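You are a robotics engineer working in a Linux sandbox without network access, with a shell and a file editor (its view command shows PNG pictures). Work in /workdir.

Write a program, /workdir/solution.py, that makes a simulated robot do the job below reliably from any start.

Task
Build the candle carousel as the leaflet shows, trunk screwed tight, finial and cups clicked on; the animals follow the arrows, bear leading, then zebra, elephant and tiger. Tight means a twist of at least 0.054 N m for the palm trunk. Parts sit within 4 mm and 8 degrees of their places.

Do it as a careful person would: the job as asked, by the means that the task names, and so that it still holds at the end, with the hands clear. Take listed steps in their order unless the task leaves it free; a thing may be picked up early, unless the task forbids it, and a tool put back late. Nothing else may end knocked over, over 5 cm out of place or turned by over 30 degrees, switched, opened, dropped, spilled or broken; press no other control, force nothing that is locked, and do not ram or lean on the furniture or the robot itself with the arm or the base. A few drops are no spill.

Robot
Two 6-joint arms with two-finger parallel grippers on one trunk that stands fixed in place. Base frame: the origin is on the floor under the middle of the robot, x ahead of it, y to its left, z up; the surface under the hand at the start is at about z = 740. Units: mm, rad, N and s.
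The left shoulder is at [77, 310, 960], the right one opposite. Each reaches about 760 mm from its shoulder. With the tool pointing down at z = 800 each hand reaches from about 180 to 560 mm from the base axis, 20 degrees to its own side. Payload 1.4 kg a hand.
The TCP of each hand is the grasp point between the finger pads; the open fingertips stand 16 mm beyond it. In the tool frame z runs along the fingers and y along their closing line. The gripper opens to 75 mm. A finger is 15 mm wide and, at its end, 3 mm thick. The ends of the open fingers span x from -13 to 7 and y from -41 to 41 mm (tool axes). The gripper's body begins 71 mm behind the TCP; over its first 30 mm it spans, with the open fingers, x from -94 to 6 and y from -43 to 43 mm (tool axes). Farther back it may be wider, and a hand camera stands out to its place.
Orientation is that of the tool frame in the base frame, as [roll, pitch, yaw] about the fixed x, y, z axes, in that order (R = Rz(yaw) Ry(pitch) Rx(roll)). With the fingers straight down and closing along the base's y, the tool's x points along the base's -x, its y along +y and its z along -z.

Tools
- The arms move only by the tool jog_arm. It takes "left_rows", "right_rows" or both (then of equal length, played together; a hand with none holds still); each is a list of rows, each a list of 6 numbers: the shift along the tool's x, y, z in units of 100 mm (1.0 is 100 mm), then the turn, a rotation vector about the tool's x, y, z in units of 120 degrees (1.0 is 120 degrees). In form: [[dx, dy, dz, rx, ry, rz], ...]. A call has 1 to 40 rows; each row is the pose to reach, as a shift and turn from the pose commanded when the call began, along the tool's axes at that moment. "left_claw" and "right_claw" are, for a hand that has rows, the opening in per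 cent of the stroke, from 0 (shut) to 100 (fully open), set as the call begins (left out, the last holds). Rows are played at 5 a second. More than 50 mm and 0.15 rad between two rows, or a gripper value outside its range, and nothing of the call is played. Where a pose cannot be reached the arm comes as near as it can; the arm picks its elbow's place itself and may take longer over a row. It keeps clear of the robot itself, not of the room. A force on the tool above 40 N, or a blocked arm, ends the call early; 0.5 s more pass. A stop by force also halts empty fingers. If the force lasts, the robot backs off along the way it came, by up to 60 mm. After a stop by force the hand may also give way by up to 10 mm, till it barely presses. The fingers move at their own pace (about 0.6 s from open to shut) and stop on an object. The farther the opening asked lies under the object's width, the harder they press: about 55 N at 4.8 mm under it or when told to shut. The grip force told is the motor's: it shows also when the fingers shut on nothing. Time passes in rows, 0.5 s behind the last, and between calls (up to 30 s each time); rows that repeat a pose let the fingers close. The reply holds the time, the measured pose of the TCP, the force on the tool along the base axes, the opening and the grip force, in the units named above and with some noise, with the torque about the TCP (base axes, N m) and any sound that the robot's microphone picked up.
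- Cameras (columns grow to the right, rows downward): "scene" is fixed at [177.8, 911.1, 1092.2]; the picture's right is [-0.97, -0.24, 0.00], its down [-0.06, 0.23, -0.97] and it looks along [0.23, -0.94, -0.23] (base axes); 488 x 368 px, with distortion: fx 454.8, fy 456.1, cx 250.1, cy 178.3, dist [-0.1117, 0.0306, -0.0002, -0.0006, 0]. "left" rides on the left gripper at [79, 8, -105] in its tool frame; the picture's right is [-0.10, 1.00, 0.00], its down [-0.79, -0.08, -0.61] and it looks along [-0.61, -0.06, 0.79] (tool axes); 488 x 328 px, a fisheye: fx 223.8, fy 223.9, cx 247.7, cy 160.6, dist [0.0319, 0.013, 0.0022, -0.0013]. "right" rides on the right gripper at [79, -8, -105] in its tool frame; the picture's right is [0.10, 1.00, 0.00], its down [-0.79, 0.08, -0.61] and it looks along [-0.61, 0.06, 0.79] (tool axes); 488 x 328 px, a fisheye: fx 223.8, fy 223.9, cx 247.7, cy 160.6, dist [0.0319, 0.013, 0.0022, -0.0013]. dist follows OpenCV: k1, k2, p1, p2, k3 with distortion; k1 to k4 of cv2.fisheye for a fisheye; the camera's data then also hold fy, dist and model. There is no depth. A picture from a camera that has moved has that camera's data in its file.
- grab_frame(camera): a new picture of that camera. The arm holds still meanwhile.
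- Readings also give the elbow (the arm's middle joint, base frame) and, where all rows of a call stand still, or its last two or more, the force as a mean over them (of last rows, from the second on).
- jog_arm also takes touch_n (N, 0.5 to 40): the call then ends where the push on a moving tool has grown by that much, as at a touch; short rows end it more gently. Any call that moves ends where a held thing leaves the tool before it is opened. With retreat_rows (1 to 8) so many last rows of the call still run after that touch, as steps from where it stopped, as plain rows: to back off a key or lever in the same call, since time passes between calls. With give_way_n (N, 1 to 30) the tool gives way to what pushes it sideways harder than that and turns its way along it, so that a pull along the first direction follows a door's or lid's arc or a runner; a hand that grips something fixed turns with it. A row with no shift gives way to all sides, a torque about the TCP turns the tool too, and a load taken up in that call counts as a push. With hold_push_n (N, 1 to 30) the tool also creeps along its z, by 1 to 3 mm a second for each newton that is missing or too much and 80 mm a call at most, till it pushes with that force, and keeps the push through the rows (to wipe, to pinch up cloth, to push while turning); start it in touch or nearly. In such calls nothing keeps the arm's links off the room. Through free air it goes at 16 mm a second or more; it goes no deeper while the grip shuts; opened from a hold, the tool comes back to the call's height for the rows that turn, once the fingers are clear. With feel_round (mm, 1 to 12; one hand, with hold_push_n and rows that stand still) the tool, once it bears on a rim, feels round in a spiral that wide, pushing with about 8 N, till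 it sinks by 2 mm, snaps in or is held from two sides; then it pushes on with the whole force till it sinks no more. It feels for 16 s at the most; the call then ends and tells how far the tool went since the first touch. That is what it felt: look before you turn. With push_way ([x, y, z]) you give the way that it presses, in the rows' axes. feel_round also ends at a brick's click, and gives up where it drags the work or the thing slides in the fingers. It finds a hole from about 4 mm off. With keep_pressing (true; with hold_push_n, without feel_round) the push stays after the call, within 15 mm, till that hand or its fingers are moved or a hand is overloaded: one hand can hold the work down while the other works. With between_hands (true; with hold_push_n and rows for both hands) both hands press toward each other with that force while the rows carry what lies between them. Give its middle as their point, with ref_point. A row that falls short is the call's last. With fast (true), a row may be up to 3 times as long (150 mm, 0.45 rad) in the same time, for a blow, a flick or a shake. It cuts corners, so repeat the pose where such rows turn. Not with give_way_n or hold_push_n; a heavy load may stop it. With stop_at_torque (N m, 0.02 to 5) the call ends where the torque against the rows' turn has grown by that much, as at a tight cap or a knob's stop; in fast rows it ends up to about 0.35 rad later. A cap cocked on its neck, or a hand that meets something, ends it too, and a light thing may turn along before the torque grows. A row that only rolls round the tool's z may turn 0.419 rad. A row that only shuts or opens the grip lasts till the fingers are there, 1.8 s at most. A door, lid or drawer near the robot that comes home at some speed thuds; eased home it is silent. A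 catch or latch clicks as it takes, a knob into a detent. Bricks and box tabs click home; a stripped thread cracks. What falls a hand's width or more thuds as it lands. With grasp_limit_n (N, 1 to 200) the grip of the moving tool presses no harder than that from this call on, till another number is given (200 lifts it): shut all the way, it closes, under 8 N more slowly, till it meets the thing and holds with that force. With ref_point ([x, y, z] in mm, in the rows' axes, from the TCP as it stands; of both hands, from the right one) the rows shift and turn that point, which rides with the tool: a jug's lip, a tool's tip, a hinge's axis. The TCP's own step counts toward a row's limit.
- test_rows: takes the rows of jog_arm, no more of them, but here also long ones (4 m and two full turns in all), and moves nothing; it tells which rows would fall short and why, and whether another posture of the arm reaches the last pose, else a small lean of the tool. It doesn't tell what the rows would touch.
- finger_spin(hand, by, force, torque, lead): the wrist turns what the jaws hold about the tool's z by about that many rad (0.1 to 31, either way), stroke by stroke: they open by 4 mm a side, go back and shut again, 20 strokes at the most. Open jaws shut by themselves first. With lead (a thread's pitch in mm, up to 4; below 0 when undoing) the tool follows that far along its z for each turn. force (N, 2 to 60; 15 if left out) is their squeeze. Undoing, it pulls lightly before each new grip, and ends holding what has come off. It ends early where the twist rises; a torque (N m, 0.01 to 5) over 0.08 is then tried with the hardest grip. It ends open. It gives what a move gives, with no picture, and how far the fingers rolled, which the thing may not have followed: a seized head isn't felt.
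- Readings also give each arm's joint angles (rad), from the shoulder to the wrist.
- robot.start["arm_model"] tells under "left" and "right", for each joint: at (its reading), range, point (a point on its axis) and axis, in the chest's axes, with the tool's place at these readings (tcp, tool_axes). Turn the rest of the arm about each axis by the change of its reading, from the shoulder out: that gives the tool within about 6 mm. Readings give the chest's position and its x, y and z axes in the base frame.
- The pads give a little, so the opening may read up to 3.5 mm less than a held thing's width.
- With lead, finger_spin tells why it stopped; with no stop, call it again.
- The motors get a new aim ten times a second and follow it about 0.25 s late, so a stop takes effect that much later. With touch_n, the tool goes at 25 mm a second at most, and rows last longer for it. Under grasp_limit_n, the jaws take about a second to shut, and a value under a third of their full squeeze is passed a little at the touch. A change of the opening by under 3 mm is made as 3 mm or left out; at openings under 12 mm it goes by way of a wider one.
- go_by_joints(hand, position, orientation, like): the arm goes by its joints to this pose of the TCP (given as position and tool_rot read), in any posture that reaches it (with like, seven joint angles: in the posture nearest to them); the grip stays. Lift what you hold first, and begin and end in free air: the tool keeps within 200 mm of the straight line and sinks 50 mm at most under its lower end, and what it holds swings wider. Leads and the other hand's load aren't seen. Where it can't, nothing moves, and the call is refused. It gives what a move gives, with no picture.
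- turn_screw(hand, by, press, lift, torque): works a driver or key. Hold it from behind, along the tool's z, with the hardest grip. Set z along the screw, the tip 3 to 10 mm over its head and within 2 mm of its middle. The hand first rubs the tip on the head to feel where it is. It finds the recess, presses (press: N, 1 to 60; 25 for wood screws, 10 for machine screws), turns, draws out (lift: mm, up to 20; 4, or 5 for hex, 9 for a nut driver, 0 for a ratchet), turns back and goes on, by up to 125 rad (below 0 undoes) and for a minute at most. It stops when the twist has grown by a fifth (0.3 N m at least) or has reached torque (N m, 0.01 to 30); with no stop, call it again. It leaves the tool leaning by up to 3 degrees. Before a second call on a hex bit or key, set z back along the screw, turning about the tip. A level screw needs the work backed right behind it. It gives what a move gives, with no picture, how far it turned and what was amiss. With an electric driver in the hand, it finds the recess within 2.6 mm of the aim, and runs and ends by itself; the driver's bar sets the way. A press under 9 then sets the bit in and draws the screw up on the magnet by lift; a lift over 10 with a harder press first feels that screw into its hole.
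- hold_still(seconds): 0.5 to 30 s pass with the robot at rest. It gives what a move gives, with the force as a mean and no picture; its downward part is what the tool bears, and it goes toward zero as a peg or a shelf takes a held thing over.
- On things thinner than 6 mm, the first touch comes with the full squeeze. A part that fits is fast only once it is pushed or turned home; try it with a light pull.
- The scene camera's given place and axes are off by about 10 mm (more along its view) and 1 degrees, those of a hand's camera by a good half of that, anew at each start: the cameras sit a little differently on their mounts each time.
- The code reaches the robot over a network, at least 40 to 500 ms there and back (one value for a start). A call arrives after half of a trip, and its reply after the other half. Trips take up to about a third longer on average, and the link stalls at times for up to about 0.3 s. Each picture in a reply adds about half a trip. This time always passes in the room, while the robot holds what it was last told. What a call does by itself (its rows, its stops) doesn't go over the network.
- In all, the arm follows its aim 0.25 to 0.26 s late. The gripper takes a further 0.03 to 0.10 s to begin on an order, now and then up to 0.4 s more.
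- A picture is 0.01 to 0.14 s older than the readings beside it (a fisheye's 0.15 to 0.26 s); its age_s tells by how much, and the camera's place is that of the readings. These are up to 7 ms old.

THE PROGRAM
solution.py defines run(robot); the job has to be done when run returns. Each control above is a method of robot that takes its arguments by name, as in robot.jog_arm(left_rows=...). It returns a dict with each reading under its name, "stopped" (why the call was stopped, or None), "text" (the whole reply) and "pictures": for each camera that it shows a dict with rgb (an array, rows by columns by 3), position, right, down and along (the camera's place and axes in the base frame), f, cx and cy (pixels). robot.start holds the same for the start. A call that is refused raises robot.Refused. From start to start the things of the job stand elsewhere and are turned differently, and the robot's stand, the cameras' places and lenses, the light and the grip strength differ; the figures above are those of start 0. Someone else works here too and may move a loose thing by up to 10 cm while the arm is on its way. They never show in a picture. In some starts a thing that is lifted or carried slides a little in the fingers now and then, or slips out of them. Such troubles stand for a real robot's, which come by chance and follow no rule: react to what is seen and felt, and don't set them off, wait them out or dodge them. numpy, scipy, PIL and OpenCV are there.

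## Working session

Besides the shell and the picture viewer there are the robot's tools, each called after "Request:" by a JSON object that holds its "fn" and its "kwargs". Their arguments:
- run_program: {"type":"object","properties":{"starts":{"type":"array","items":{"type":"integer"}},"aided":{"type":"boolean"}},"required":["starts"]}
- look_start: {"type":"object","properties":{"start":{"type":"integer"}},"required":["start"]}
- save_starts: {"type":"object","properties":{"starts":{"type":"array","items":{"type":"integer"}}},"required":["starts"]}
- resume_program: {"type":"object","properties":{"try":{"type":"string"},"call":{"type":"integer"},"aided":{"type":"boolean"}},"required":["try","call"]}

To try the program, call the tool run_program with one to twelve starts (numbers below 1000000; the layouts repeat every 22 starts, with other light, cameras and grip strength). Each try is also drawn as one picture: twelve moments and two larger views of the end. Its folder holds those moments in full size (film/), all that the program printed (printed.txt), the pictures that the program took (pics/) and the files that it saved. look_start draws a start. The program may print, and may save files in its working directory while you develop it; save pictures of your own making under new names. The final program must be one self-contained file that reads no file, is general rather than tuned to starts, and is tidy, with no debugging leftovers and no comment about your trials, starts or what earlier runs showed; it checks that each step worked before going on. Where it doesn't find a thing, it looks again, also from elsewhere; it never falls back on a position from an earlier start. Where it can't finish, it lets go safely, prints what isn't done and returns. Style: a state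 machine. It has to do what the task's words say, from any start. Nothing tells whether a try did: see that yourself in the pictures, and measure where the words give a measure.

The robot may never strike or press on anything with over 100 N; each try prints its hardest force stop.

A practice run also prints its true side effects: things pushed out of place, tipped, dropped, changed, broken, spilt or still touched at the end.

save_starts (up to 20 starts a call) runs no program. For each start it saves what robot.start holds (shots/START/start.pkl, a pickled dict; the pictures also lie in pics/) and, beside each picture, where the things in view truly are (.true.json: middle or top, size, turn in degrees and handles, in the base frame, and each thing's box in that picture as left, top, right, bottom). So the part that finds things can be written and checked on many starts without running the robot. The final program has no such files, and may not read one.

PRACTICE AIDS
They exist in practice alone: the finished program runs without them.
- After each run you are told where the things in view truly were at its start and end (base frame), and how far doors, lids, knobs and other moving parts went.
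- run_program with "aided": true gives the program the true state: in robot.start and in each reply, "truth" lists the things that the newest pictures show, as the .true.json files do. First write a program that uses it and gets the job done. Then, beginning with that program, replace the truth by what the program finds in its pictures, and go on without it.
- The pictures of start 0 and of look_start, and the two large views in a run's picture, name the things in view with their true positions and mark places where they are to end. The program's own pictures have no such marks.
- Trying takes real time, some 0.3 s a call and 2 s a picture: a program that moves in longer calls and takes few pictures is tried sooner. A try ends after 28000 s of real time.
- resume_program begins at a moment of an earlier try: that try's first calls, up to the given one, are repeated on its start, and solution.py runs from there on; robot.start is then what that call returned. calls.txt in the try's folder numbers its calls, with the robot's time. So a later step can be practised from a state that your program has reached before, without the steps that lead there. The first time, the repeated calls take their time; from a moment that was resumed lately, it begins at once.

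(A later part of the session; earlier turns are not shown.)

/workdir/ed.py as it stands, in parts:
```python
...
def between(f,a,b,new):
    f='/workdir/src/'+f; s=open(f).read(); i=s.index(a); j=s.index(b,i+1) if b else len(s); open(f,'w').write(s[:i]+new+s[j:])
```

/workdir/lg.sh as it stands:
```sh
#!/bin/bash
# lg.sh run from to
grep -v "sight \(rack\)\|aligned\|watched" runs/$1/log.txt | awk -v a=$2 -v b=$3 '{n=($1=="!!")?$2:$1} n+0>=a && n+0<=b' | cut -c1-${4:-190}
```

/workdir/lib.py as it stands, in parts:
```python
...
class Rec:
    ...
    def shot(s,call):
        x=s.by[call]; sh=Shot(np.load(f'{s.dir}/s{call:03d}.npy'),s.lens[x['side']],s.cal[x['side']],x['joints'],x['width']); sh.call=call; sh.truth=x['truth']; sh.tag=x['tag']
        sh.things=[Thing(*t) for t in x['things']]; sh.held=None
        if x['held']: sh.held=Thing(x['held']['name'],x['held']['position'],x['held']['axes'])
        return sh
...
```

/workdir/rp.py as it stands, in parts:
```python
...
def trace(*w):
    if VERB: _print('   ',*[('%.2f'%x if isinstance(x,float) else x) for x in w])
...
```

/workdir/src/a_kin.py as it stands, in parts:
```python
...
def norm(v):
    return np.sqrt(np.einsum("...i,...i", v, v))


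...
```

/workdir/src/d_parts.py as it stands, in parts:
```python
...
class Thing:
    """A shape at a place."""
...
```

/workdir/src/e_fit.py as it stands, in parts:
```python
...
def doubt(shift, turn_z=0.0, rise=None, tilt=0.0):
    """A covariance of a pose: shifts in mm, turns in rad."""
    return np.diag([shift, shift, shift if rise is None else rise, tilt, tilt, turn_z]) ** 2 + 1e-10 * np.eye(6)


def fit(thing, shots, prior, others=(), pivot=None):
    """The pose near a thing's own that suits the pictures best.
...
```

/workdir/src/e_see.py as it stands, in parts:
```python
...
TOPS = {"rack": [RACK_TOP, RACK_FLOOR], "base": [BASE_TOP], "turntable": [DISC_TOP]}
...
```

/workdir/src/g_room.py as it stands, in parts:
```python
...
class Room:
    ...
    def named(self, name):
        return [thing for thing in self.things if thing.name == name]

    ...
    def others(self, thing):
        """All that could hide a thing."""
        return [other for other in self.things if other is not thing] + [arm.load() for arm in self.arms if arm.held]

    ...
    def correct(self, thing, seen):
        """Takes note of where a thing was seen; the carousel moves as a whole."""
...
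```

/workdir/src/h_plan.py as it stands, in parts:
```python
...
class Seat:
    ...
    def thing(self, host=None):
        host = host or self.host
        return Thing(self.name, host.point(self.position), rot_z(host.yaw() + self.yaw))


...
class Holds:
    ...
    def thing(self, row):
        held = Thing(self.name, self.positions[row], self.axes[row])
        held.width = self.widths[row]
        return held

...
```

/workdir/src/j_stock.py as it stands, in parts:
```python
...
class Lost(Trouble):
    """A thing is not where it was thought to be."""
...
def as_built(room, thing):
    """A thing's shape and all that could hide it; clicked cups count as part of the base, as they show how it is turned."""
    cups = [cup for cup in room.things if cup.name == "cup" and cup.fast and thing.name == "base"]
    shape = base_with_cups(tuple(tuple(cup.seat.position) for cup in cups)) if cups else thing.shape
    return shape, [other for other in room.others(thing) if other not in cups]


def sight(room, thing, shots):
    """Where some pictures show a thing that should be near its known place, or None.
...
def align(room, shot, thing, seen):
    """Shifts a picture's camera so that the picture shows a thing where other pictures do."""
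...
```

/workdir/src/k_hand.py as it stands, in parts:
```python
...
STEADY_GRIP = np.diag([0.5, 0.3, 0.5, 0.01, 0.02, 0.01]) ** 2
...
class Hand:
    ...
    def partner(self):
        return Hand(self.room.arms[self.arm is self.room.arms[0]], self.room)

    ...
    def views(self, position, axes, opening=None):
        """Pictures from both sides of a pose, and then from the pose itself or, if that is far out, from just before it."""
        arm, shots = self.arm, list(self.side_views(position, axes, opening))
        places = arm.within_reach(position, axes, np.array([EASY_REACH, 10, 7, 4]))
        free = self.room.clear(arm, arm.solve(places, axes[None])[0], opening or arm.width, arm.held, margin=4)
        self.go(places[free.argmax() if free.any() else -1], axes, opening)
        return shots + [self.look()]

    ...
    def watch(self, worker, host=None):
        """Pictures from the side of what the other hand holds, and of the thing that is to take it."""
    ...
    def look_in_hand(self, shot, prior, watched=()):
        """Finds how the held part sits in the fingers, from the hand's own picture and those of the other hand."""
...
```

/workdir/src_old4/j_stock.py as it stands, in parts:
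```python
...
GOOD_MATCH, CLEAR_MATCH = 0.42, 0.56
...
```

```bash
cd /workdir; cat >> rpv.py <<'EOF'
def E_(hand,host):
    room=hand.room; shots=hand.views(); watched=hand.partner().watch(); base=room.named('base')[0]
    small=host.name not in TOPS
    if small:
        b=sight(room,base,shots+watched)
        if b: room.correct(base,b)
    seen=sight(room,host,shots+watched)
    if seen is None: raise Lost(host)
    room.correct(host,seen)
    for s in watched:
        if small:
            align(room,s,base,base)
            before,s.doubt=s.doubt,np.zeros((3,3)); shown=fit(seen,[s],doubt(1.5),room.others(host)); trace('al2',seen.position-shown.position,shown.match,shown.evidence)
            if shown.match>0.55: s.place=s.place+seen.position-shown.position; s.doubt=0.3*shown.covariance[:3,:3]
            else: s.doubt=before
        else: align(room,s,host,seen)
    shots[-1].doubt=seen.covariance[:3,:3]
    hand.look_in_hand(shots[-1],STEADY_GRIP,watched)
    return seen
EOF
(python3 rp.py 055 bear,zebra,elephant,tiger,cup,trunk,collar,turntable old > a1.txt &  (python3 rp.py 055 crown,fan,finial old E_; python3 rp.py 055 candle E_) > a2.txt; wait); cat a1.txt a2.txt
```

```text
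055_start100 cup 644 None no truth
055_start100 cup 701 None no truth
055_start100 cup 808 None no truth
055_start101 cup 734 None no truth
055_start101 cup 786 None no truth
055_start101 cup 821 None no truth
055_start101 cup 838 None no truth
055_start101 cup 854 None no truth
055_start101 cup 904 None no truth
055_start102 collar 89 [-2.3   0.21] ['IN'] m0.76 tilt 3
055_start102 cup 715 None no truth
055_start102 cup 768 None no truth
055_start102 cup 786 None no truth
055_start102 cup 838 None no truth
055_start103 collar 89 [-4.96 -1.6 ] ['IN'] m0.71 tilt 3
055_start103 collar 362 [-0.31  2.35] ['MISS', 'MISS2'] m0.64 tilt 1
055_start103 trunk 666 [-0.48  2.91] ['IN'] m0.66 tilt 4
055_start103 cup 987 None no truth
055_start103 cup 1042 None no truth
055_start103 cup 1101 None no truth
055_start104 collar 88 [-2.19 -0.57] ['IN'] m0.75 tilt 2
055_start104 zebra 409 [-1.36  1.64] ['IN'] m0.80 tilt 1
055_start104 trunk 587 [-0.17  1.92] ['IN'] m0.67 tilt 1
055_start104 cup 871 None no truth
055_start104 cup 931 None no truth
055_start104 cup 1080 None no truth
055_start105 cup 720 None no truth
055_start105 cup 883 None no truth
055_start105 cup 967 None no truth
055_start106 trunk 376 [-0.19  3.5 ] ['IN'] m0.71 tilt 5
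055_start106 cup 692 None no truth
055_start106 cup 750 None no truth
055_start106 cup 857 None no truth
055_start107 collar 90 [-4.41  0.77] ['IN'] m0.73 tilt 1
055_start107 cup 730 None no truth
055_start107 cup 789 None no truth
055_start107 cup 970 None no truth
055_start108 zebra 376 [1.81 0.81] ['MISS', 'IN2'] m0.75 tilt 3
055_start108 cup 1014 None no truth
055_start108 cup 1096 None no truth
055_start108 cup 1179 None no truth
055_start109 collar 90 [-2.2   1.09] ['MISS', 'MISS2'] m0.76 tilt 3
055_start109 trunk 403 [-1.75 -0.57] ['IN'] m0.69 tilt 1
055_start109 cup 769 None no truth
055_start109 cup 826 None no truth
055_start109 cup 962 None no truth
055_start110 collar 90 [-2.4  -0.92] ['MISS', 'MISS2'] m0.80 tilt 3
055_start110 tiger 340 [-1.    1.52] ['IN'] m0.76 tilt 1
055_start110 cup 705 None no truth
055_start110 cup 841 [0.5  2.07] ['IN'] m0.71 tilt 1
055_start110 cup 891 None no truth
055_start110 cup 970 None no truth
055_start111 collar 90 [-4.09  0.11] ['MISS', 'MISS2'] m0.73 tilt 1
055_start111 cup 693 None no truth
055_start111 cup 751 None no truth
055_start111 cup 962 None no truth
old 139 median 1.02 mean 1.13 >2: 12 >3: 4
old 98 median 1.08 mean 1.22 >2: 12 >3: 4
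055_start103 finial 914 [-0.53  2.68] ['MISS', 'MISS2'] m0.69 tilt 4 | [-0.62  2.62]  m0.69 tilt 4
055_start107 finial 674 [-0.43 -2.09] ['IN'] m0.68 tilt 3 | [-0.46 -2.04]  m0.68 tilt 3
055_start108 fan 822 [-1.21  1.67] ['IN'] m0.78 tilt 1 | [-1.58  1.58]  m0.78 tilt 1
055_start108 finial 895 [0.64 1.65] ['IN'] m0.68 tilt 3 | [0.73 1.66]  m0.68 tilt 3
055_start110 finial 648 [-0.17 -1.68] ['IN'] m0.78 tilt 3 | [ 0.02 -1.86]  m0.79 tilt 3
old 38 median 0.89 mean 1.04 >2: 3 >3: 0
old 36 median 0.99 mean 1.08 >2: 3 >3: 0
E_ 38 median 0.94 mean 1.08 >2: 3 >3: 0
E_ 36 median 0.99 mean 1.13 >2: 3 >3: 0
055_start100 candle 899 [-1.36  1.73] ['IN'] m0.73 tilt 1
055_start100 candle 938 [-1.28  1.61] ['IN'] m0.73 tilt 0
055_start101 candle 1079 [-2.45 -0.66] ['MISS', 'MISS2'] m0.73 tilt 1
055_start101 candle 1095 [-1.76 -0.65] ['MISS', 'MISS2'] m0.75 tilt 1
055_start101 candle 1265 [-1.7   0.68] ['MISS', 'MISS2'] m0.72 tilt 1
055_start101 candle 1350 [-1.62  0.97] ['MISS', 'MISS2'] m0.74 tilt 1
055_start106 candle 953 [-0.78  1.64] ['MISS', 'IN2'] m0.70 tilt 1
055_start106 candle 1059 [-1.73 -0.93] ['IN'] m0.69 tilt 0
055_start107 candle 1155 [0.26 1.8 ] ['MISS', 'MISS2'] m0.64 tilt 1
055_start108 candle 1581 [-0.38  2.03] ['IN'] m0.65 tilt 1
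055_start111 candle 1179 [-0.7   1.85] ['IN'] m0.74 tilt 1
E_ 72 median 0.97 mean 1.06 >2: 4 >3: 0
E_ 45 median 1.08 mean 1.15 >2: 4 >3: 0
```

```bash
cd /workdir; cp -r src src_old5; python3 - <<'EOF'
from ed import *
between('src/j_stock.py','def relocate(room, thing, shots):','def sight_on_seat','''def is_small_on_seat(thing):
    """Whether a thing is a part of the carousel that shows little of itself, so that the base must help to place it."""
    return thing.seat is not None and thing.name not in TOPS


def relocate(room, thing, shots):
    """Takes note of where some pictures show a thing, and gives that pose."""
    base = room.named("base")[0]
    if is_small_on_seat(thing):
        room.correct(base, sight(room, base, shots) or base)
    seen = sight(room, thing, shots)
    if seen is None or (is_small_on_seat(thing) and norm((seen.position - thing.position)[:2]) > 5):
        raise Lost(thing)
    room.correct(thing, seen)
    return seen


def align(room, shot, thing, seen):
    """Shifts a picture's camera so that the picture shows a thing where other pictures do."""
    base = room.named("base")[0]
    marks = [(thing, seen, 3.0, GOOD_MATCH)]
    if is_small_on_seat(thing):
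        marks = [(base, Thing("base", base.position, base.axes, as_built(room, base)[0]), 3.0, GOOD_MATCH), (thing, seen, 1.5, CLEAR_MATCH)]
    for mark, pose, spread, least in marks:
        before, shot.doubt = shot.doubt, np.zeros((3, 3))
        shown = fit(pose, [shot], doubt(spread), as_built(room, mark)[1])
        trace("aligned", shot.side, mark.name, pose.position - shown.position, shown.match, shown.evidence)
        if shown.match > least:
            shot.place = shot.place + pose.position - shown.position
        shot.doubt = 0.3 * shown.covariance[:3, :3] if shown.match > least else before


''')
EOF
cat ed.py; sed -n 1,60p src/j_stock.py | tail -20; (python3 rp.py 055 candle old > a1.txt &  python3 rp.py 055 crown,fan,finial old > a2.txt; wait); cat a1.txt a2.txt
```

```text
def sub(f,a,b,n=1):
    f='/workdir/src/'+f if not f.startswith('/') else f
    s=open(f).read(); assert a in s,(f,a); open(f,'w').write(s.replace(a,b) if n==0 else s.replace(a,b,n))
def between(f,a,b,new):
    f='/workdir/src/'+f; s=open(f).read(); i=s.index(a); j=s.index(b,i+1) if b else len(s); open(f,'w').write(s[:i]+new+s[j:])
    shape, others = as_built(room, thing)
    if thing in room.carousel():
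        due = Thing(thing.name, thing.position + UP * (not thing.fast) * PROUD.get(thing.name, 0), thing.axes, shape)
        prior = HOST_DOUBT.get(thing.name, doubt(1.5, 0, 0.7))
        guesses = [(due, prior)] + [(due, 9 * prior)] * (thing.name in TOPS)
    else:
        spin = 0.0 if is_round(thing.name, thing.axes) else 0.05
        guesses = [(thing, doubt(2.5, spin, 0.6, 0.03 * (thing.axes[2, 2] < 0.999))), (thing, doubt(4, 3 * spin, 2, 0.15))]
        if thing.name in ANIMALS:
            guesses += [(thing.moved(thing.point([shift, 0, 0]), thing.axes @ rot_z(np.pi)), guesses[0][1]) for shift in (0, 5)]
        if thing.name in FOLDS:
            guesses += [(thing.moved(axes=thing.axes @ rot_z(way * 2 / FOLDS[thing.name])), doubt(2.5, 0.1, 0.6)) for way in (-1, 1)]
    seen = best_fit(guesses, shots, others)
    seen = seen if thing.seat else or_leaning(seen, shots, others)
    trace("sight", thing.name, seen.position, "moved", seen.position - thing.position, np.degrees(turn_between(thing.axes, seen.axes)), seen.match, seen.evidence)
    return seen if seen.match > (GOOD_MATCH if thing.sought or thing in room.carousel() else CLEAR_MATCH) else None


def relocate(room, thing, shots):
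    """Takes note of where some pictures show a thing, and gives that pose.
055_start100 candle 899 [-1.18  1.69] ['IN'] m0.68 tilt 1
055_start100 candle 938 [-1.42  1.65] ['IN'] m0.72 tilt 0
055_start101 candle 1079 [ 0.72 -4.31] ['MISS', 'MISS2'] m0.69 tilt 1
055_start101 candle 1095 [ 2.07 -4.94] ['MISS', 'MISS2'] m0.75 tilt 1
055_start101 candle 1114 [ 3.86 -3.72] ['MISS', 'MISS2'] m0.68 tilt 1
055_start101 candle 1133 [ 1.56 -4.97] ['MISS', 'MISS2'] m0.68 tilt 0
055_start101 candle 1152 [ 2.3  -3.75] ['MISS', 'MISS2'] m0.68 tilt 1
055_start101 candle 1171 [ 2.45 -4.13] ['MISS', 'MISS2'] m0.68 tilt 1
055_start101 candle 1249 [ 2.29 -2.68] ['MISS', 'MISS2'] m0.67 tilt 1
055_start101 candle 1265 [ 2.78 -2.02] ['MISS', 'MISS2'] m0.70 tilt 1
055_start101 candle 1284 [ 2.91 -1.74] ['MISS', 'MISS2'] m0.72 tilt 1
055_start101 candle 1300 [ 3.53 -3.63] ['MISS', 'MISS2'] m0.71 tilt 1
055_start101 candle 1317 [ 4.46 -4.36] ['MISS', 'MISS2'] m0.74 tilt 1
055_start101 candle 1333 [ 6.35 -4.06] ['MISS', 'MISS2'] m0.64 tilt 1
055_start101 candle 1350 [ 5.38 -4.33] ['MISS', 'MISS2'] m0.65 tilt 1
055_start101 candle 1367 [ 6.67 -6.73] ['MISS', 'MISS2'] m0.60 tilt 1
055_start101 candle 1409 [ 5.81 -9.13] ['MISS', 'MISS2'] m0.51 tilt 1
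055_start101 candle 1426 [  6.05 -12.39] ['IN'] m0.43 tilt 1
055_start105 candle 1169 [-1.7  -3.37] ['IN'] m0.64 tilt 2
055_start106 candle 1059 [-1.78 -1.13] ['IN'] m0.69 tilt 0
055_start107 candle 1176 [ 0.04 -2.17] ['MISS', 'IN2'] m0.59 tilt 3
055_start108 candle 1404 [ 0.94 -1.94] ['MISS', 'MISS2'] m0.62 tilt 2
055_start108 candle 1425 [ 1.06 -3.4 ] ['MISS', 'MISS2'] m0.67 tilt 2
055_start108 candle 1469 [ 0.45 -1.89] ['MISS', 'MISS2'] m0.64 tilt 2
055_start108 candle 1490 [ 0.55 -2.58] ['MISS', 'MISS2'] m0.65 tilt 1
055_start108 candle 1535 [-0.75 -3.21] ['MISS', 'MISS2'] m0.66 tilt 2
055_start108 candle 1622 [0.94 3.27] ['MISS', 'MISS2'] m0.63 tilt 1
old 72 median 1.32 mean 2.37 >2: 26 >3: 20
old 45 median 1.09 mean 1.52 >2: 8 >3: 5
055_start103 finial 914 [-0.53  2.68] ['MISS', 'MISS2'] m0.69 tilt 4
055_start107 finial 674 [-0.43 -2.09] ['IN'] m0.68 tilt 3
055_start108 fan 822 [-1.21  1.67] ['IN'] m0.78 tilt 1
old 38 median 0.89 mean 1.04 >2: 3 >3: 0
old 36 median 0.99 mean 1.08 >2: 3 >3: 0Traceback (most recent call last):
  File "<stdin>", line 2, in <module>
  File "/workdir/ed.py", line 5, in between
    f='/workdir/src/'+f; s=open(f).read(); i=s.index(a); j=s.index(b,i+1) if b else len(s); open(f,'w').write(s[:i]+new+s[j:])
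                           ~~~~^^^
FileNotFoundError: [Errno 2] No such file or directory: '/workdir/src/src/j_stock.py'
```

```bash
cd /workdir; grep -n "!!" runs/055_start109/log.txt | cut -c1-150; ./lg.sh 055_start109 845 1060 170 | head -120
```

```text
211:!! 534 pick: the crown is not where it was
256:!! 632 pick: the finial is not where it was
357:!! 869 set_down: stopped in row 5 (left hand): the held thing left the tool; the commanded pose is now the measured one
359:!! 870 the cup has slipped out of the fingers
383:!! 923 insert: no room for the right hand at the cup
416:!! 1012 pick: the fingers shut to 0 mm on the cup
431:!! 1054 pick: the cup is not where it was
441:!! 1079 pick: the fingers shut to 26 mm on the cup
450:!! 1099 insert: no room for the right hand at the cup
458:!! 1119 pick: the cup is not where it was
466:!! 1129 plan: no hand can bring the cup to its place
470:!! 1130 plan: no hand can bring the cup to its place
474:!! 1131 plan: no hand can bring the cup to its place
478:!! 1132 plan: no hand can bring the cup to its place
482:!! 1133 plan: no hand can bring the cup to its place
486:!! 1134 plan: no hand can bring the cup to its place
488:!! 1136 not done: cup, candle, candle, candle, candle
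  847 gripped cup [-0.2 -0.5 -0.1] 15.90 [-0.4  0.2 -0.9] |T [586.0, 147.0, 755.0] 0 [ 475.  -217.1  772.9] -68/-34
  848 CALL jog_arm None snap []
  848 pushed 27.00 [ 0.4 -1.9 -1.6] [-2.1  2.3 -0.3] 1
848 t1259 cpu98 VERIFY cup
851 t1263 cpu98 PLAN cup
  851 plan cup [583.9 147.5 739.8] 13.33 start 1.62 left 0/25 [11.   0.  30.6] -> ('rest', array([360., -75., 740.]))
853 t1270 cpu100 PICK cup
  860 sight cup [584.1 147.4 739.2] moved [ 0.1 -0.1 -0.6] [ 0. -0. -0.] 0.72 301.48
  866 gripped cup [-0.4  0.7 -0.7] 16.60 [0. 0. 0.] |T [586.0, 148.0, 755.0] 0 [584.1 147.4 754.2] -10/24
  868 in hand 16.60 [ 1.4  0.8 -0.6] [-0.6  4.   0.3] 0.77 views 0 total [ 1.4  0.8 -0.6] 3.99
868 t1286 cpu100 SET_DOWN cup
  869 CALL jog_arm stopped in row 5 (left hand): the held thing left the tool; the commanded pose is now the measured one None []
!! 869 set_down: stopped in row 5 (left hand): the held thing left the tool; the commanded pose is now the measured one
869 t1289 cpu100 RECOVER cup
!! 870 the cup has slipped out of the fingers
872 t1292 cpu100 SEARCH 
  881 sight candle [576.5  43.4 747.5] moved [ 0.5 -0.9 -0.4] [ 0.  0. -0.] 0.93 125.11
  881 sight candle [476.8  53.7 747.7] moved [ 0.3 -0.6 -0.3] [-0.  0.  0.] 0.89 145.12
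  881 sight candle [427.1  58.9 747.6] moved [ 0.3 -0.3 -0.3] [-0.  0. -0.] 0.93 73.31
  881 sight candle [526.6  48.6 747.6] moved [ 0.4 -0.8 -0.3] [ 0.  0. -0.] 0.90 136.74
  881 found cup [570.9 153.1 740.3] [0. 0. 1.] 0.60 0.91
881 t1305 cpu102 PLAN cup
  881 plan cup [734.3  79.5 739.8] 16.05 start 3.93 left 0/55 [20.3  0.  24.2] -> ('rest', array([360., -75., 740.]))
881 t1305 cpu103 PICK cup
  888 sight cup [732.6  81.  738.9] moved [-1.7  1.4 -0.9] [ 0.  0. -0.] 0.72 296.79
  894 gripped cup [ 2.7 -0.5  2.5] 16.60 [ 0.3 -0.1  0.3] |T [575.0, 153.0, 755.0] 180 [732.6  81.  753.9] -9/55
  896 in hand 16.60 [0.5 0.5 0.3] [-0.1  0.7  0.1] 0.79 views 0 total [0.5 0.5 0.3] 0.74
896 t1324 cpu104 SET_DOWN cup
  903 in hand 16.60 [-1.7  0.2  3.5] [ 0.1  1.5 -0.3] 0.56 views 1 total [-1.1  0.7  3.8] 2.23
908 t1346 cpu104 PLAN cup
  908 plan cup [359.2 -74.6 740. ] 5.33 start 2.18 right 0/-40 [-16.7   0.   26.9] -> [ 585.3 -215.6  757.9]
910 t1352 cpu105 PICK cup
  917 sight cup [355.1 -72.3 740.3] moved [-4.   2.3  0.3] [-0.  0.  0.] 0.66 230.49
  921 gripped cup [0.5 0.5 0.2] 15.60 [ 0.2  0.3 -0. ] |T [477.0, -217.0, 773.0] 0 [355.1 -72.3 755.3] 119/-40
  923 in hand 15.60 [ 3.6  0.6 -0.5] [-0.1  7.5  0. ] 0.76 views 0 total [ 3.6  0.6 -0.5] 7.48
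923 t1368 cpu105 INSERT cup
!! 923 insert: no room for the right hand at the cup
923 t1368 cpu105 RECOVER cup
  931 in hand 15.60 [-3.  -0.6  1.3] [ 1.2 -5.2  1. ] 0.76 views 1 total [0.6 0.  0.9] 2.26
936 t1387 cpu106 PLAN cup
  936 plan cup [356.  -70.  740.3] 5.33 start 2.17 right 0/-40 [-16.7   0.   26.9] -> [ 585.3 -215.6  757.9]
936 t1387 cpu107 PICK cup
  943 sight cup [356.  -70.3 740.5] moved [-0.1 -0.2  0.1] [-0.  0.  0.] 0.64 239.65
  947 gripped cup [ 0.5 -0.2 -0.4] 16.40 [-0.3 -1.   0.4] |T [575.0, 153.0, 755.0] 180 [356.  -70.3 755.5] 120/-40
  949 in hand 16.40 [0.2 0.8 0.1] [-1.   0.3 -0.8] 0.72 views 0 total [0.2 0.8 0.1] 0.26
949 t1400 cpu107 INSERT cup
  962 sight base [ 530.4 -161.5  739.4] moved [ 1.  -0.3 -0.5] [0.  0.  0.7] 0.63 499.18
  962 in hand 16.40 [0.5 0.2 0.2] [-0.7  0.6 -0.5] 0.68 views 2 total [0.8 1.  0.3] 0.84
  968 peck cup -98/-39 [ 0.5  0.5 -0. ] [-0.5  0.1  1.4] to [ 2.2 -0.2 -0.8] [-1.7 -0.4  2.3] |T [575.0, 153.0, 755.0] 180 [ 589.  -215.9  780.6] MISS
  970 press cup to [ 0.6 -1.  -8.3] [-0.1 -0.7  1.7] IN2
972 t1443 cpu109 VERIFY cup
  978 sight base [ 530.4 -162.4  739.7] moved [-0.  -1.  -0.2] [ 0.   0.  -0.1] 0.65 344.15
  978 on seat cup [ 0.3 -0.2  1.9] [-0.2 -0.5 -0. ] 0.75 evidence 177.89
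978 t1449 cpu110 CLICK cup
  978 grip plan cup 4.50 right 0/-45 [-18.4   0.   25.4]
  984 sight cup [ 587.3 -216.5  760.1] moved [ 0.4 -0.3  2.2] [ 0. -0. -0.] 0.66 174.03
  988 gripped cup [-0.5 -0.2  0.1] 15.60 [ 0.3 -0.8 -0. ] |T [575.0, 153.0, 755.0] 180 [ 587.3 -216.5  772.9] -98/-45
  989 CALL jog_arm None snap []
  989 pushed 27.00 [-0.7 -1.1 -1.7] [-3.1  0.7  0. ] 1
989 t1464 cpu110 VERIFY cup
992 t1468 cpu110 PLAN cup
  992 plan cup [570.9 153.1 740.3] 13.40 start 1.60 left 0/25 [11.   0.  30.6] -> ('rest', array([360., -75., 740.]))
994 t1476 cpu112 PICK cup
  1005 sight cup [575.2 152.6 740.2] moved [ 4.3 -0.6 -0.1] [-2.7 -4.1 -0. ] 0.62 480.49
!! 1012 pick: the fingers shut to 0 mm on the cup
1012 t1498 cpu112 RECOVER cup
1013 t1500 cpu112 PLAN cup
  1013 plan cup [575.2 152.6 740.2] 14.92 start 2.96 left 0/50 [19.9  0.  23.7] -> ('rest', array([360., -75., 740.]))
1013 t1500 cpu113 PICK cup
  1025 sight cup [584.9 149.3 740.9] moved [ 9.6 -3.2  0.8] [2.  5.3 0. ] 0.53 445.68
  1031 gripped cup [ 0.2  0.4 -0.3] 14.80 [ 1.1 -0.7  1.4] |T [586.0, 149.0, 755.0] 179 [585.2 149.5 755.9] 20/48
  1033 in hand 14.80 [ 8.   0.5 -5. ] [-0.1 13.8  0.1] 0.54 views 0 total [ 8.   0.5 -5. ] 13.81
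1033 t1528 cpu117 SET_DOWN cup
  1040 in hand 14.80 [-5.2  0.4  6.7] [-0.1 -7.2  0.3] 0.59 views 1 total [2.9 0.9 1.8] 6.66
1045 t1548 cpu117 PLAN cup
  1045 plan cup [360.3 -75.2 740. ] 5.42 start 2.03 right 0/-35 [-14.9   0.   28.3] -> [ 584.5 -106.2  757.9]
1047 t1554 cpu118 PICK cup
  1054 sight cup [355.4 -72.6 740.4] moved [-4.9  2.6  0.4] [ 0.  0. -0.] 0.56 229.32
!! 1054 pick: the cup is not where it was
1054 t1563 cpu118 RECOVER cup
1055 t1564 cpu118 SEARCH 
```

```bash
cd /workdir; python3 - <<'EOF'
from ed import *
between('j_stock.py','def relocate(room, thing, shots):','def sight_on_seat','''def is_small_on_seat(thing):
    """Whether a thing is a part of the carousel that shows little of itself, so that the base must help to place it."""
    return thing.seat is not None and thing.name not in TOPS


def relocate(room, thing, shots):
    """Takes note of where some pictures show a thing, and gives that pose."""
    base = room.named("base")[0]
    if is_small_on_seat(thing):
        room.correct(base, sight(room, base, shots) or base)
    seen = sight(room, thing, shots)
    if seen is None or (is_small_on_seat(thing) and norm((seen.position - thing.position)[:2]) > 5):
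        raise Lost(thing)
    room.correct(thing, seen)
    return seen


def align(room, shot, thing, seen):
    """Shifts a picture's camera so that the picture shows a thing where other pictures do."""
    base = room.named("base")[0]
    marks = [(thing, seen, 3.0, GOOD_MATCH)]
    if is_small_on_seat(thing):
        marks = [(base, Thing("base", base.position, base.axes, as_built(room, base)[0]), 3.0, GOOD_MATCH), (thing, seen, 1.5, CLEAR_MATCH)]
    for mark, pose, spread, least in marks:
        before, shot.doubt = shot.doubt, np.zeros((3, 3))
        shown = fit(pose, [shot], doubt(spread), as_built(room, mark)[1])
        trace("aligned", shot.side, mark.name, pose.position - shown.position, shown.match, shown.evidence)
        if shown.match > least:
            shot.place = shot.place + pose.position - shown.position
        shot.doubt = 0.3 * shown.covariance[:3, :3] if shown.match > least else before


''')
EOF
(python3 rp.py 055 candle old > a1.txt &  python3 rp.py 055 crown,fan,finial old > a2.txt; wait); cat a1.txt a2.txt; ./lg.sh 055_start109 1055 1130 170 | head -50; grep -n '"cup"' src/d_parts.py; sed -n 1,110p src/d_parts.py
```

```text
055_start100 candle 899 [-1.36  1.63] ['IN'] m0.73 tilt 1
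055_start100 candle 938 [-1.42  1.64] ['IN'] m0.73 tilt 0
055_start101 candle 1079 [-2.45 -0.59] ['MISS', 'MISS2'] m0.73 tilt 1
055_start101 candle 1095 [-1.75 -0.6 ] ['MISS', 'MISS2'] m0.76 tilt 1
055_start101 candle 1265 [-1.68  0.71] ['MISS', 'MISS2'] m0.72 tilt 1
055_start101 candle 1350 [-1.66  1.01] ['MISS', 'MISS2'] m0.73 tilt 1
055_start106 candle 953 [-0.74  1.65] ['MISS', 'IN2'] m0.70 tilt 1
055_start106 candle 1059 [-1.73 -1.05] ['IN'] m0.69 tilt 0
055_start107 candle 1155 [0.3  1.87] ['MISS', 'MISS2'] m0.64 tilt 1
055_start108 candle 1581 [-0.36  1.95] ['IN'] m0.65 tilt 1
old 72 median 1.00 mean 1.04 >2: 4 >3: 0
old 45 median 1.14 mean 1.16 >2: 4 >3: 0
055_start103 finial 914 [-0.62  2.62] ['MISS', 'MISS2'] m0.69 tilt 4
055_start107 finial 674 [-0.46 -2.04] ['IN'] m0.68 tilt 3
055_start108 fan 822 [-1.58  1.58] ['IN'] m0.78 tilt 1
055_start108 finial 895 [0.73 1.66] ['IN'] m0.68 tilt 3
055_start110 finial 648 [ 0.02 -1.86] ['IN'] m0.79 tilt 3
old 38 median 0.94 mean 1.08 >2: 3 >3: 0
old 36 median 0.99 mean 1.13 >2: 3 >3: 0
1055 t1564 cpu118 SEARCH 
  1064 sight candle [477.2  54.9 747.8] moved [ 0.7  0.7 -0.2] [-0.  0.  0.] 0.94 97.52
  1064 sight candle [426.5  60.1 748. ] moved [-0.3  0.9  0.1] [0. 0. 0.] 0.95 71.71
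  1064 found cup [357.  -72.7 740.5] [ 0. -0.  1.] 0.56 0.88
1064 t1579 cpu119 PLAN cup
  1064 plan cup [357.  -72.7 740.5] 5.42 start 2.03 right 0/-35 [-14.9   0.   28.3] -> [ 584.5 -106.2  757.9]
1064 t1579 cpu119 PICK cup
  1075 sight cup [356.3 -73.  741.1] moved [-0.7 -0.3  0.6] [0. 0. 0.] 0.54 433.50
!! 1079 pick: the fingers shut to 26 mm on the cup
1079 t1601 cpu119 RECOVER cup
1080 t1602 cpu119 PLAN cup
  1080 plan cup [356.3 -73.  741.1] 7.46 start 2.74 right 0/-20 [-8.9  0.  31.4] -> [ 584.5 -106.2  757.9]
1080 t1602 cpu120 PICK cup
  1092 sight cup [356.  -73.7 741.6] moved [-0.2 -0.7  0.4] [0. 0. 0.] 0.57 478.78
  1097 gripped cup [ 0.1  0.3 -0.1] 15.30 [ 0.5 -1.1  0.7] |T [360.0, -78.0, 755.0] 179 [356.  -73.7 756.6] 89/-20
  1099 in hand 15.30 [ 4.8  0.8 -8.7] [-1.4 -6.3 -0.7] 0.63 views 0 total [ 4.8  0.8 -8.7] -6.34
1099 t1626 cpu121 INSERT cup
!! 1099 insert: no room for the right hand at the cup
1099 t1626 cpu121 RECOVER cup
  1107 in hand 15.30 [ 0.8  0.1 -1.6] [-0.3 -1.3 -0.2] 0.56 views 1 total [  5.5   0.9 -10.2] -7.62
1112 t1645 cpu121 PLAN cup
  1112 plan cup [360.3 -76.7 740. ] 7.47 start 2.74 right 0/-20 [-8.9  0.  31.4] -> [ 584.5 -106.2  757.9]
1112 t1645 cpu122 PICK cup
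  1119 sight cup [361.7 -77.7 740.4] moved [ 1.4 -1.   0.4] [ 0.  0. -0.] 0.54 310.53
!! 1119 pick: the cup is not where it was
1119 t1652 cpu122 RECOVER cup
1120 t1653 cpu122 SEARCH 
  1129 sight candle [477.1  54.7 747.8] moved [ 0.6  0.4 -0.2] [-0.  0. -0.] 0.95 96.90
  1129 sight candle [426.6  60.1 748.1] moved [-0.2  1.   0.2] [0. 0. 0.] 0.95 71.47
  1129 found cup [363.  -78.6 769.9] [ 0.  0. -1.] 0.77 0.90
1129 t1666 cpu123 PLAN cup
  1129 plan cup [363.  -78.6 769.9] inf start 6.94 right 0/-175 [ -0.5   0.  -11.9] -> [ 584.5 -106.2  757.9]
!! 1129 plan: no hand can bring the cup to its place
1129 t1666 cpu129 RECOVER cup
1130 t1674 cpu129 PLAN cup
  1130 plan cup [363.  -78.6 769.9] inf start 6.94 right 0/-175 [ -0.5   0.  -11.9] -> [ 584.5 -106.2  757.9]
!! 1130 plan: no hand can bring the cup to its place
1130 t1674 cpu135 RECOVER cup
194:    "cup": Shape(Solid([(3.2, 0), (8.2, 0), (8.2, 11), (14, 12.5), (14, 13.7), (8.7, 12.8), (8.7, 30), (6.9, 30), (6.9, 14), (0, 14),

# ------------------------------------------------------------------ shapes

SIGHT_STEPS = np.cumsum(np.r_[1.0, np.geomspace(0.9, 11, 24)])   # where a line of sight is tried for what hides a point


class Solid:
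    """An anticlockwise outline in x and z, spun round z or drawn out to both sides along y."""

    CELL, BORDER = 0.25, 24.0

    def __init__(self, outline, half_width=None, at=(0, 0, 0), plain=False):
        self.outline, self.half_width, self.at = np.array(outline, float), half_width, np.array(at, float)
        whole = self.outline
        if half_width is None and whole[:, 0].min() == 0:
            whole = np.where(whole[:, :1] == 0, whole - [3, 0], whole)
        self.low, self.high = whole.min(0) - self.BORDER, whole.max(0) + self.BORDER
        inside = np.zeros(np.ceil((self.high - self.low) / self.CELL).astype(int)[::-1] + 1, np.uint8)
        cv2.fillPoly(inside, [np.round((whole - self.low) / self.CELL * 16).astype(np.int32)], 1, shift=4)
        outer, inner = (cv2.distanceTransform(m, cv2.DIST_L2, cv2.DIST_MASK_PRECISE) for m in (1 - inside, inside))
        self.field = (outer - inner + inside) * self.CELL
        self.edges = np.zeros((0, 4, 3)) if plain else self.spun_edges() if half_width is None else self.drawn_edges()
        self.edges[:, 0] += self.at
        reach = np.abs(self.outline[:, 0]).max()
        across = reach if half_width is None else half_width
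        self.box = self.at + [[-reach, -across, self.outline[:, 1].min()], [reach, across, self.outline[:, 1].max()]]

    def skin(self, spacing):
        """Points spread over its surface."""
        points = []
        for start, run, _, _ in self.sides():
            for point in np.linspace(start, start + run, int(np.ceil(norm(run) / spacing)), endpoint=False):
                if self.half_width is None:
                    count = 4 * int(np.ceil(point[0] * np.pi / 2 / spacing)) or 1
                    points += list(rot_z(np.arange(count) * 2 * np.pi / count) @ point)
                else:
                    points += [point + [0, y, 0] for y in (-self.half_width, self.half_width)]
        return self.at + points

    def sides(self):
        """For each side of the outline: its start and run, its normal and that of the side before."""
        start = np.insert(self.outline, 1, 0, axis=1)
        run = np.roll(start, -1, 0) - start
        normal = unit(np.cross(run, [0, 1, 0])) * -1
        return zip(start, run, normal, np.roll(normal, 1, 0))

    def spun_edges(self):
        """Bits of edge as rows of: middle, run, and the normals of the two faces that meet there."""
        count = int(np.clip(self.outline[:, 0].max() * 5, 24, 160))
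        step = 2 * np.pi / count
        bits = []
        for start, run, normal, before in self.sides():
            if start[0] > 0:
                bits.append([start, [0, start[0] * step, 0], normal, before])
            if run[2] != 0 and start[0] + run[0] / 2 > 0:
                bits += [[p, r, rot_z(step / 2) @ normal, rot_z(-step / 2) @ normal] for p, r in cut(start, run)]
        return np.vstack([np.array(bits) @ rot_z(step * k).T for k in range(count)])

    def drawn_edges(self):
        out = np.array([0.0, 1.0, 0.0])
        bits = []
        for start, run, normal, before in self.sides():
            bits += [[p, r, normal, before] for p, r in cut(start - self.half_width * out, 2 * self.half_width * out)]
            for way in (out, -out):
                bits += [[p, r, normal, way] for p, r in cut(start + self.half_width * way, run)]
        return np.array(bits)

    def distance(self, points):
        p = points - self.at
        flat = np.stack([np.hypot(p[:, 0], p[:, 1]) if self.half_width is None else p[:, 0], p[:, 2]], 1)
        near = np.clip(flat, self.low, self.high)
        column, row = ((near - self.low) / self.CELL + 0.5).astype(int).T
        distance = self.field[row, column] + norm(flat - near)
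        if self.half_width is None:
            return distance
        beside = np.abs(p[:, 1]) - self.half_width
        return np.where(np.minimum(distance, beside) > 0, np.hypot(distance, beside), np.maximum(distance, beside))


def cut(start, run):
    """A straight line in bits, each as its middle and its run."""
    count = int(np.clip(np.ceil(norm(run) / 1.3), 1, 50))
    return [(start + run * (k + 0.5) / count, run / count) for k in range(count)]


def drawing(corners, z):
    """The edges of a closed figure on a level face."""
    start = np.insert(np.array(corners, float), 2, z, axis=1)
    return np.array([[p, r, UP, UP] for a, b in zip(start, np.roll(start, -1, 0)) for p, r in cut(a, b - a)])


def rod(radius, top, bottom=0.0, **rest):
    return Solid([(0, bottom), (radius, bottom), (radius, top), (0, top)], **rest)


def tube(radius, bore, top):
    return Solid([(bore, 0), (radius, 0), (radius, top), (bore, top)])


def pin(radius, top, bottom, bevel, **rest):
    return Solid([(0, bottom), (radius, bottom), (radius, top - bevel), (radius - bevel, top), (0, top)], **rest)


def block(length, width, height, **rest):
    return Solid([(-length / 2, 0), (length / 2, 0), (length / 2, height), (-length / 2, height)], width / 2, **rest)


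def vanes(count, half_rim, tilt):
    """The rims of thin vanes round the z axis, from half of one rim as radius, half width and height."""
    radius, across, height = np.vstack([half_rim, np.multiply(half_rim, [1, -1, 1])[::-1]]).T
```

```bash
cd /workdir; ./lg.sh 055_start103 60 380 175 | head -110; for r in runs/055_*; do grep -h "lowered to" $r/log.txt | awk '{printf "%s ", $4}'; echo; done
```

```text
  62 found base [ 430.2 -114.6  738.2] [0. 0. 1.] 0.79 0.93
  62 found rack [431.8  77.5 738.2] [ 0. -0.  1.] 0.80 0.81
  62 found turntable [ 489.6 -321.7  738.6] [0. 0. 1.] 0.85 0.94
  62 found fan [ 323.3 -343.1  739.6] [0. 0. 1.] 0.85 0.71
  62 found crown [ 251.3 -205.9  739.4] [0. 0. 1.] 0.84 0.50
  62 found trunk [536.6  57.6 748.4] [-0. -0.  1.] 0.76 0.58
  62 found candle [478.  105.3 747.7] [ 0. -0.  1.] 0.89 0.75
  62 found candle [328.4  97.9 748. ] [0. 0. 1.] 0.91 0.70
  62 found candle [378.7  99.9 747.9] [ 0. -0.  1.] 0.89 0.67
  62 found candle [428.  102.8 747.8] [ 0. -0.  1.] 0.86 0.69
  62 found bear [291.  -93.6 740.2] [-0. -0.  1.] 0.67 0.74
  62 found zebra [ 226.9 -136.8  740.8] [ 0. -0.  1.] 0.68 0.47
  62 found elephant [257.2  77.5 740.6] [ 0. -0.  1.] 0.62 0.55
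  62 found tiger [296.7 -26.1 740.5] [-0. -0.  1.] 0.64 0.60
  62 found collar [227.8 -40.6 740.4] [ 0. -0.  1.] 0.84 0.80
  62 found finial [ 553.8 -105.7  748.8] [-0.   1.   0.1] 0.70 0.85
  62 found cup [367.5 209.1 739.9] [-0.  0.  1.] 0.64 0.91
  62 found cup [459.8 182.7 739.3] [ 0. -0.  1.] 0.64 0.88
  62 found cup [ 589.3 -148.1  739.3] [-0. -0.  1.] 0.59 0.89
  62 found cup [568.6 174.9 739.2] [-0.  0.  1.] 0.57 0.82
64 t130 cpu37 PLAN collar
  64 plan collar [227.8 -40.7 740. ] 2.72 start 1.72 right 0/5 [ 2.3  0.  20. ] -> [ 430.1 -114.4  758. ]
64 t130 cpu38 PICK collar
  69 sight collar [228.2 -38.2 737.7] moved [ 0.4  2.6 -2.3] [3.9 1.  0. ] 0.79 99.23
  75 gripped collar [-0.2  0.2 -0.7] 17.60 [0.  0.7 0. ] |T [231.0, -41.0, 748.0] 2 [228.3 -38.7 745.7] 70/8
  77 in hand 17.40 [-2.9  0.3  2. ] [ 1.3  5.1 -0. ] 0.86 views 0 total [-2.9  0.3  2. ] 5.10
77 t148 cpu38 INSERT collar
  89 sight base [ 430.5 -113.5  740.1] moved [0.4 0.9 0.1] [ 0. -0. -0.] 0.71 792.92
  89 in hand 17.40 [-0.6  0.5  0.8] [-0.8  1.   0.2] 0.80 views 2 total [-3.6  0.8  2.8] 6.08
  93 peck collar 20/10 [ 0.2  0.1 -0. ] [-0.2 -0.1  2.9] to [-1.  -0.5 -4.9] [ 0.1 -0.4  2.8] |T [426.0, -117.0, 808.0] 4 [ 429.3 -114.2  803.2] IN
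  94 lowered to 35.08 |T [427.0, -117.0, 807.0] 4 [ 429.6 -114.1  801.2] [-1.  -1.9 18.2]
96 t183 cpu39 VERIFY collar
  102 sight base [ 430.4 -113.2  740.3] moved [-0.1  0.4  0.3] [0.  0.  0.1] 0.75 481.29
  102 on seat collar [-0.7 -0.7 -1.7] [ 0.  -0.1  0. ] 0.23 evidence 98.61
102 t188 cpu40 LOOK_AGAIN collar
  111 sight base [ 429.2 -114.9  740.6] moved [-1.2 -1.7  0.5] [ 0.  -0.  -0.1] 0.74 661.57
  111 on seat collar [-0.5  7.   8.6] [ 0.2 -3.3  0. ] 0.21 evidence 169.66
!! 119 look_again: the collar does not sit well
119 t220 cpu41 RECOVER collar
120 t222 cpu41 PLAN collar
  120 plan collar [ 391.2 -128.8  757.7] 2.72 start 1.35 right 0/10 [ 3.6  0.  22.8] -> [ 429.2 -114.9  758. ]
120 t222 cpu42 PICK collar
  131 sight collar [ 391.4 -127.7  756.8] moved [ 0.2  1.  -0.9] [ 0. -0.  0.] 0.46 198.20
  137 gripped collar [-1.2  0.1  0.2] 17.40 [-0.   0.1  0.4] |T [393.0, -128.0, 767.0] 90 [ 391.4 -127.7  764.8] 30/9
  139 in hand 17.40 [-0.3  0.5 -1.7] [ 1.6  7.3 -0.7] 0.60 views 0 total [-0.3  0.5 -1.7] 7.25
139 t250 cpu43 INSERT collar
  151 sight base [ 430.4 -113.5  740.3] moved [1.2 1.4 0.3] [0. 0. 0.] 0.72 743.47
  151 in hand 17.40 [ 1.2  0.1 -1.5] [ 0.6 -0.  -0.2] 0.65 views 2 total [ 0.9  0.6 -3.2] 7.23
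  157 peck collar 19/17 [ 0.3  0.2 -0. ] [-0.2 -0.1  2.9] to [-0.1  0.5  1.1] [-0.8 -0.5 10. ] |T [433.0, -115.0, 809.0] 83 [ 430.1 -113.2  809.4] MISS
  159 press collar to [-0.5  0.5  1.8] [0.5 0.4 1.4] MISS2
  172 sight base [ 430.6 -113.6  740.3] moved [ 0.2 -0.1  0.3] [-0.   0.  -0.2] 0.71 780.10
  172 in hand 17.20 [ 0.5 -0.  -0.4] [ 0.6 -0.  -0.2] 0.67 views 2 total [ 1.4  0.6 -3.6] 7.23
  178 peck collar 19/17 [ 0.3  0.2 -0. ] [1.7 0.6 5. ] to [1.8 0.6 1.6] [-1.1 -0.3  9.8] |T [436.0, -113.0, 810.0] 83 [ 432.3 -113.1  810. ] MISS
  180 press collar to [1.6 0.4 2. ] [ 0.2 -0.1  1.2] MISS2
  193 sight base [ 430.7 -113.5  740.2] moved [0.1 0.1 0.1] [0. 0. 0.] 0.71 787.99
  193 in hand 17.20 [-0.  -0.   0.1] [ 0.3 -0.4 -0.1] 0.66 views 2 total [ 1.4  0.5 -3.5] 6.78
  198 peck collar 19/16 [ 0.2  0.2 -0. ] [-0.  -0.   2.4] to [0.6 0.2 2.1] [-1.6 -0.4  8.7] |T [435.0, -114.0, 810.0] 83 [ 432.2 -113.4  810.3] MISS
  200 press collar to [ 0.2 -0.   2.5] [-1.5 -0.3  1.1] MISS2
  213 sight base [ 430.5 -113.9  740.2] moved [-0.2 -0.4  0.2] [0. 0. 0.] 0.72 773.69
  213 in hand 17.20 [-0.2  0.  -0.3] [ 0.1  0.6 -0. ] 0.66 views 2 total [ 1.2  0.5 -3.8] 7.35
  219 peck collar 19/17 [ 0.3  0.2 -0. ] [-1.5 -0.2  3.4] to [-1.5 -0.   2. ] [ 0.5 -1.1  8.9] |T [431.0, -114.0, 809.0] 83 [ 427.7 -113.2  810.3] MISS
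  221 press collar to [-1.5 -0.2  2.6] [ 0.6 -0.2  1.4] MISS2
  234 sight base [ 430.6 -113.6  740.1] moved [0.1 0.2 0.1] [0.  0.  0.1] 0.75 772.86
  234 in hand 17.20 [ 0.1 -0.   0.2] [ 0.2  0.4 -0. ] 0.68 views 2 total [ 1.3  0.5 -3.6] 7.77
  239 peck collar 19/17 [ 0.3  0.2 -0. ] [-0.1  0.3  3.8] to [2.5 0.6 2.2] [-0.4 -0.8  6.6] |T [436.0, -115.0, 810.0] 82 [ 433.1 -114.8  810.3] MISS
  241 press collar to [1.9 0.2 3. ] [0.2 0.6 0.8] MISS2
  254 sight base [ 430.6 -113.5  740.2] moved [0.  0.1 0.2] [ 0.   0.  -0.1] 0.70 774.82
  254 in hand 17.20 [-0.4  0.1  0.6] [ 0.  -0.7  0. ] 0.70 views 2 total [ 0.9  0.6 -3. ] 7.07
  260 peck collar 19/16 [ 0.2  0.2 -0. ] [ 0.7 -0.1  3. ] to [ 0.8 -0.   1.7] [-1.3 -0.8 10. ] |T [435.0, -114.0, 810.0] 83 [ 432.4 -112.2  810. ] MISS
  262 press collar to [ 0.9 -0.6  2.3] [-1.  -0.3  1.8] MISS2
  275 sight base [ 430.6 -113.7  740.2] moved [-0.  -0.2  0.2] [-0.  -0.   0.1] 0.73 769.77
  275 in hand 17.20 [ 0.  -0.  -0.2] [0.1 0.3 0. ] 0.69 views 2 total [ 0.9  0.6 -3.2] 7.41
  280 peck collar 19/17 [ 0.3  0.2 -0. ] [ 0.2 -0.4  3.3] to [-0.3  0.2  1.2] [-1.4 -1.1  6.6] |T [431.0, -115.0, 809.0] 83 [ 427.9 -114.   809.5] MISS
  282 press collar to [-1.1  0.2  1.3] [-0.4  0.5  3.4] MISS2
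  295 sight base [ 430.6 -113.7  740.3] moved [0.  0.  0.3] [0. 0. 0.] 0.71 776.06
  295 in hand 17.20 [0.  0.  0.1] [ 0. -0.  0.] 0.68 views 2 total [ 1.   0.7 -3.1] 7.37
  301 peck collar 19/17 [ 0.3  0.2 -0. ] [-1.2  0.2  2.1] to [-1.3  0.5  1.7] [-0.5  0.3  7.4] |T [434.0, -116.0, 809.0] 83 [ 431.2 -114.7  810. ] MISS
  303 press collar to [-1.8  0.1  2. ] [ 0.6 -0.6  2.1] MISS2
!! 304 insert: the collar does not go in
304 t531 cpu50 RECOVER collar
  311 in hand 17.20 [-0.9 -0.   1. ] [ 0.2 -0.5  0. ] 0.66 views 1 total [ 0.   0.6 -2.1] 6.90
316 t557 cpu51 PLAN collar
  316 plan collar [ 388.7 -129.   756.8] 2.87 start 1.46 right 0/5 [ 2.5  0.  23. ] -> [ 430.6 -113.7  758. ]
316 t557 cpu52 PICK collar
  323 sight collar [ 390.2 -127.5  755.9] moved [ 1.5  1.5 -0.9] [ 2.5  6.7 -0. ] 0.52 133.14
!! 323 pick: the collar is not where it was
323 t566 cpu53 RECOVER collar
324 t567 cpu53 SEARCH 
  333 sight bear [290.6 -94.1 740.5] moved [-0.2 -0.5  0.6] [ 0.  -0.   1.3] 0.67 219.32
  333 sight tiger [295.9 -25.8 740.6] moved [-0.5  0.2  0.5] [-0.   0.  -0.4] 0.68 202.79
  333 found collar [ 381.4 -132.5  767.9] [0.9 0.3 0. ] 0.75 0.65
333 t583 cpu54 PLAN collar
  333 plan collar [ 381.4 -132.5  767.9] 5.94 start 3.63 right 0/70 [10.   0.  14.1] -> [ 430.6 -113.7  758. ]
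333 t583 cpu54 PICK collar
  344 sight collar [ 381.1 -132.   767.3] moved [-0.3  0.5 -0.6] [ 0.7 -1.8 -0.1] 0.78 175.45
  348 gripped collar [-0.5 -0.1  0.6] 17.60 [-0.1 -0.1 -1.9] |T [391.0, -130.0, 767.0] 90 [ 388.6 -129.3  767.6] 19/-18
  350 in hand 17.60 [-0.   0.4 -0.4] [-0.2  1.4  0.5] 0.72 views 0 total [-0.   0.4 -0.4] 1.36
350 t609 cpu55 INSERT collar
  362 sight base [ 429.5 -113.   739.4] moved [-1.2  0.7 -0.6] [ 0. -0. -0.] 0.64 742.07
  362 in hand 17.60 [ 0.5  0.2 -1.3] [ 0.  -0.3 -0.4] 0.79 views 2 total [ 0.5  0.6 -1.7] 1.08
  368 peck collar 49/70 [ 0.9  0.8 -0. ] [-2.1  0.1  2.3] to [ 3.4  2.4 -0.6] [-1.5  0.   2.7] |T [436.0, -111.0, 808.0] 2 [ 432.2 -111.2  807.1] MISS
  370 press collar to [ 1.4  0.8 -0.5] [-0.2 -0.6  0.3] MISS2
0.42 0.33 3.38 0.60 0.47 0.04 -0.82 0.42 0.88 
4.12 -0.31 4.33 0.51 -0.06 1.88 1.42 2.21 1.01 -0.12 1.55 
1.82 0.42 5.01 0.21 0.35 1.76 1.03 1.15 -0.07 -0.44 
35.08 30.00 0.99 4.66 0.79 0.12 1.97 0.32 0.27 2.19 
1.26 0.50 3.09 3.26 -0.01 0.90 1.35 -0.65 1.71 0.07 -0.70 
2.52 -0.06 1.60 -0.83 1.88 1.62 0.91 1.04 -0.02 -0.13 
0.76 1.16 4.11 0.85 1.36 1.71 1.08 5.02 1.15 1.14 0.37 1.28 
0.39 0.46 3.37 3.13 0.42 2.95 1.80 1.03 0.52 
6.50 -0.21 2.31 4.39 2.20 1.21 1.77 0.85 1.11 1.54 2.42 -0.56 0.05 12.45 
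1.18 0.30 3.86 -0.25 1.32 
11.79 -0.01 4.49 0.26 1.09 1.87 0.94 
0.31 0.63 2.89 -0.59 1.01 1.14 0.88 1.59 
```

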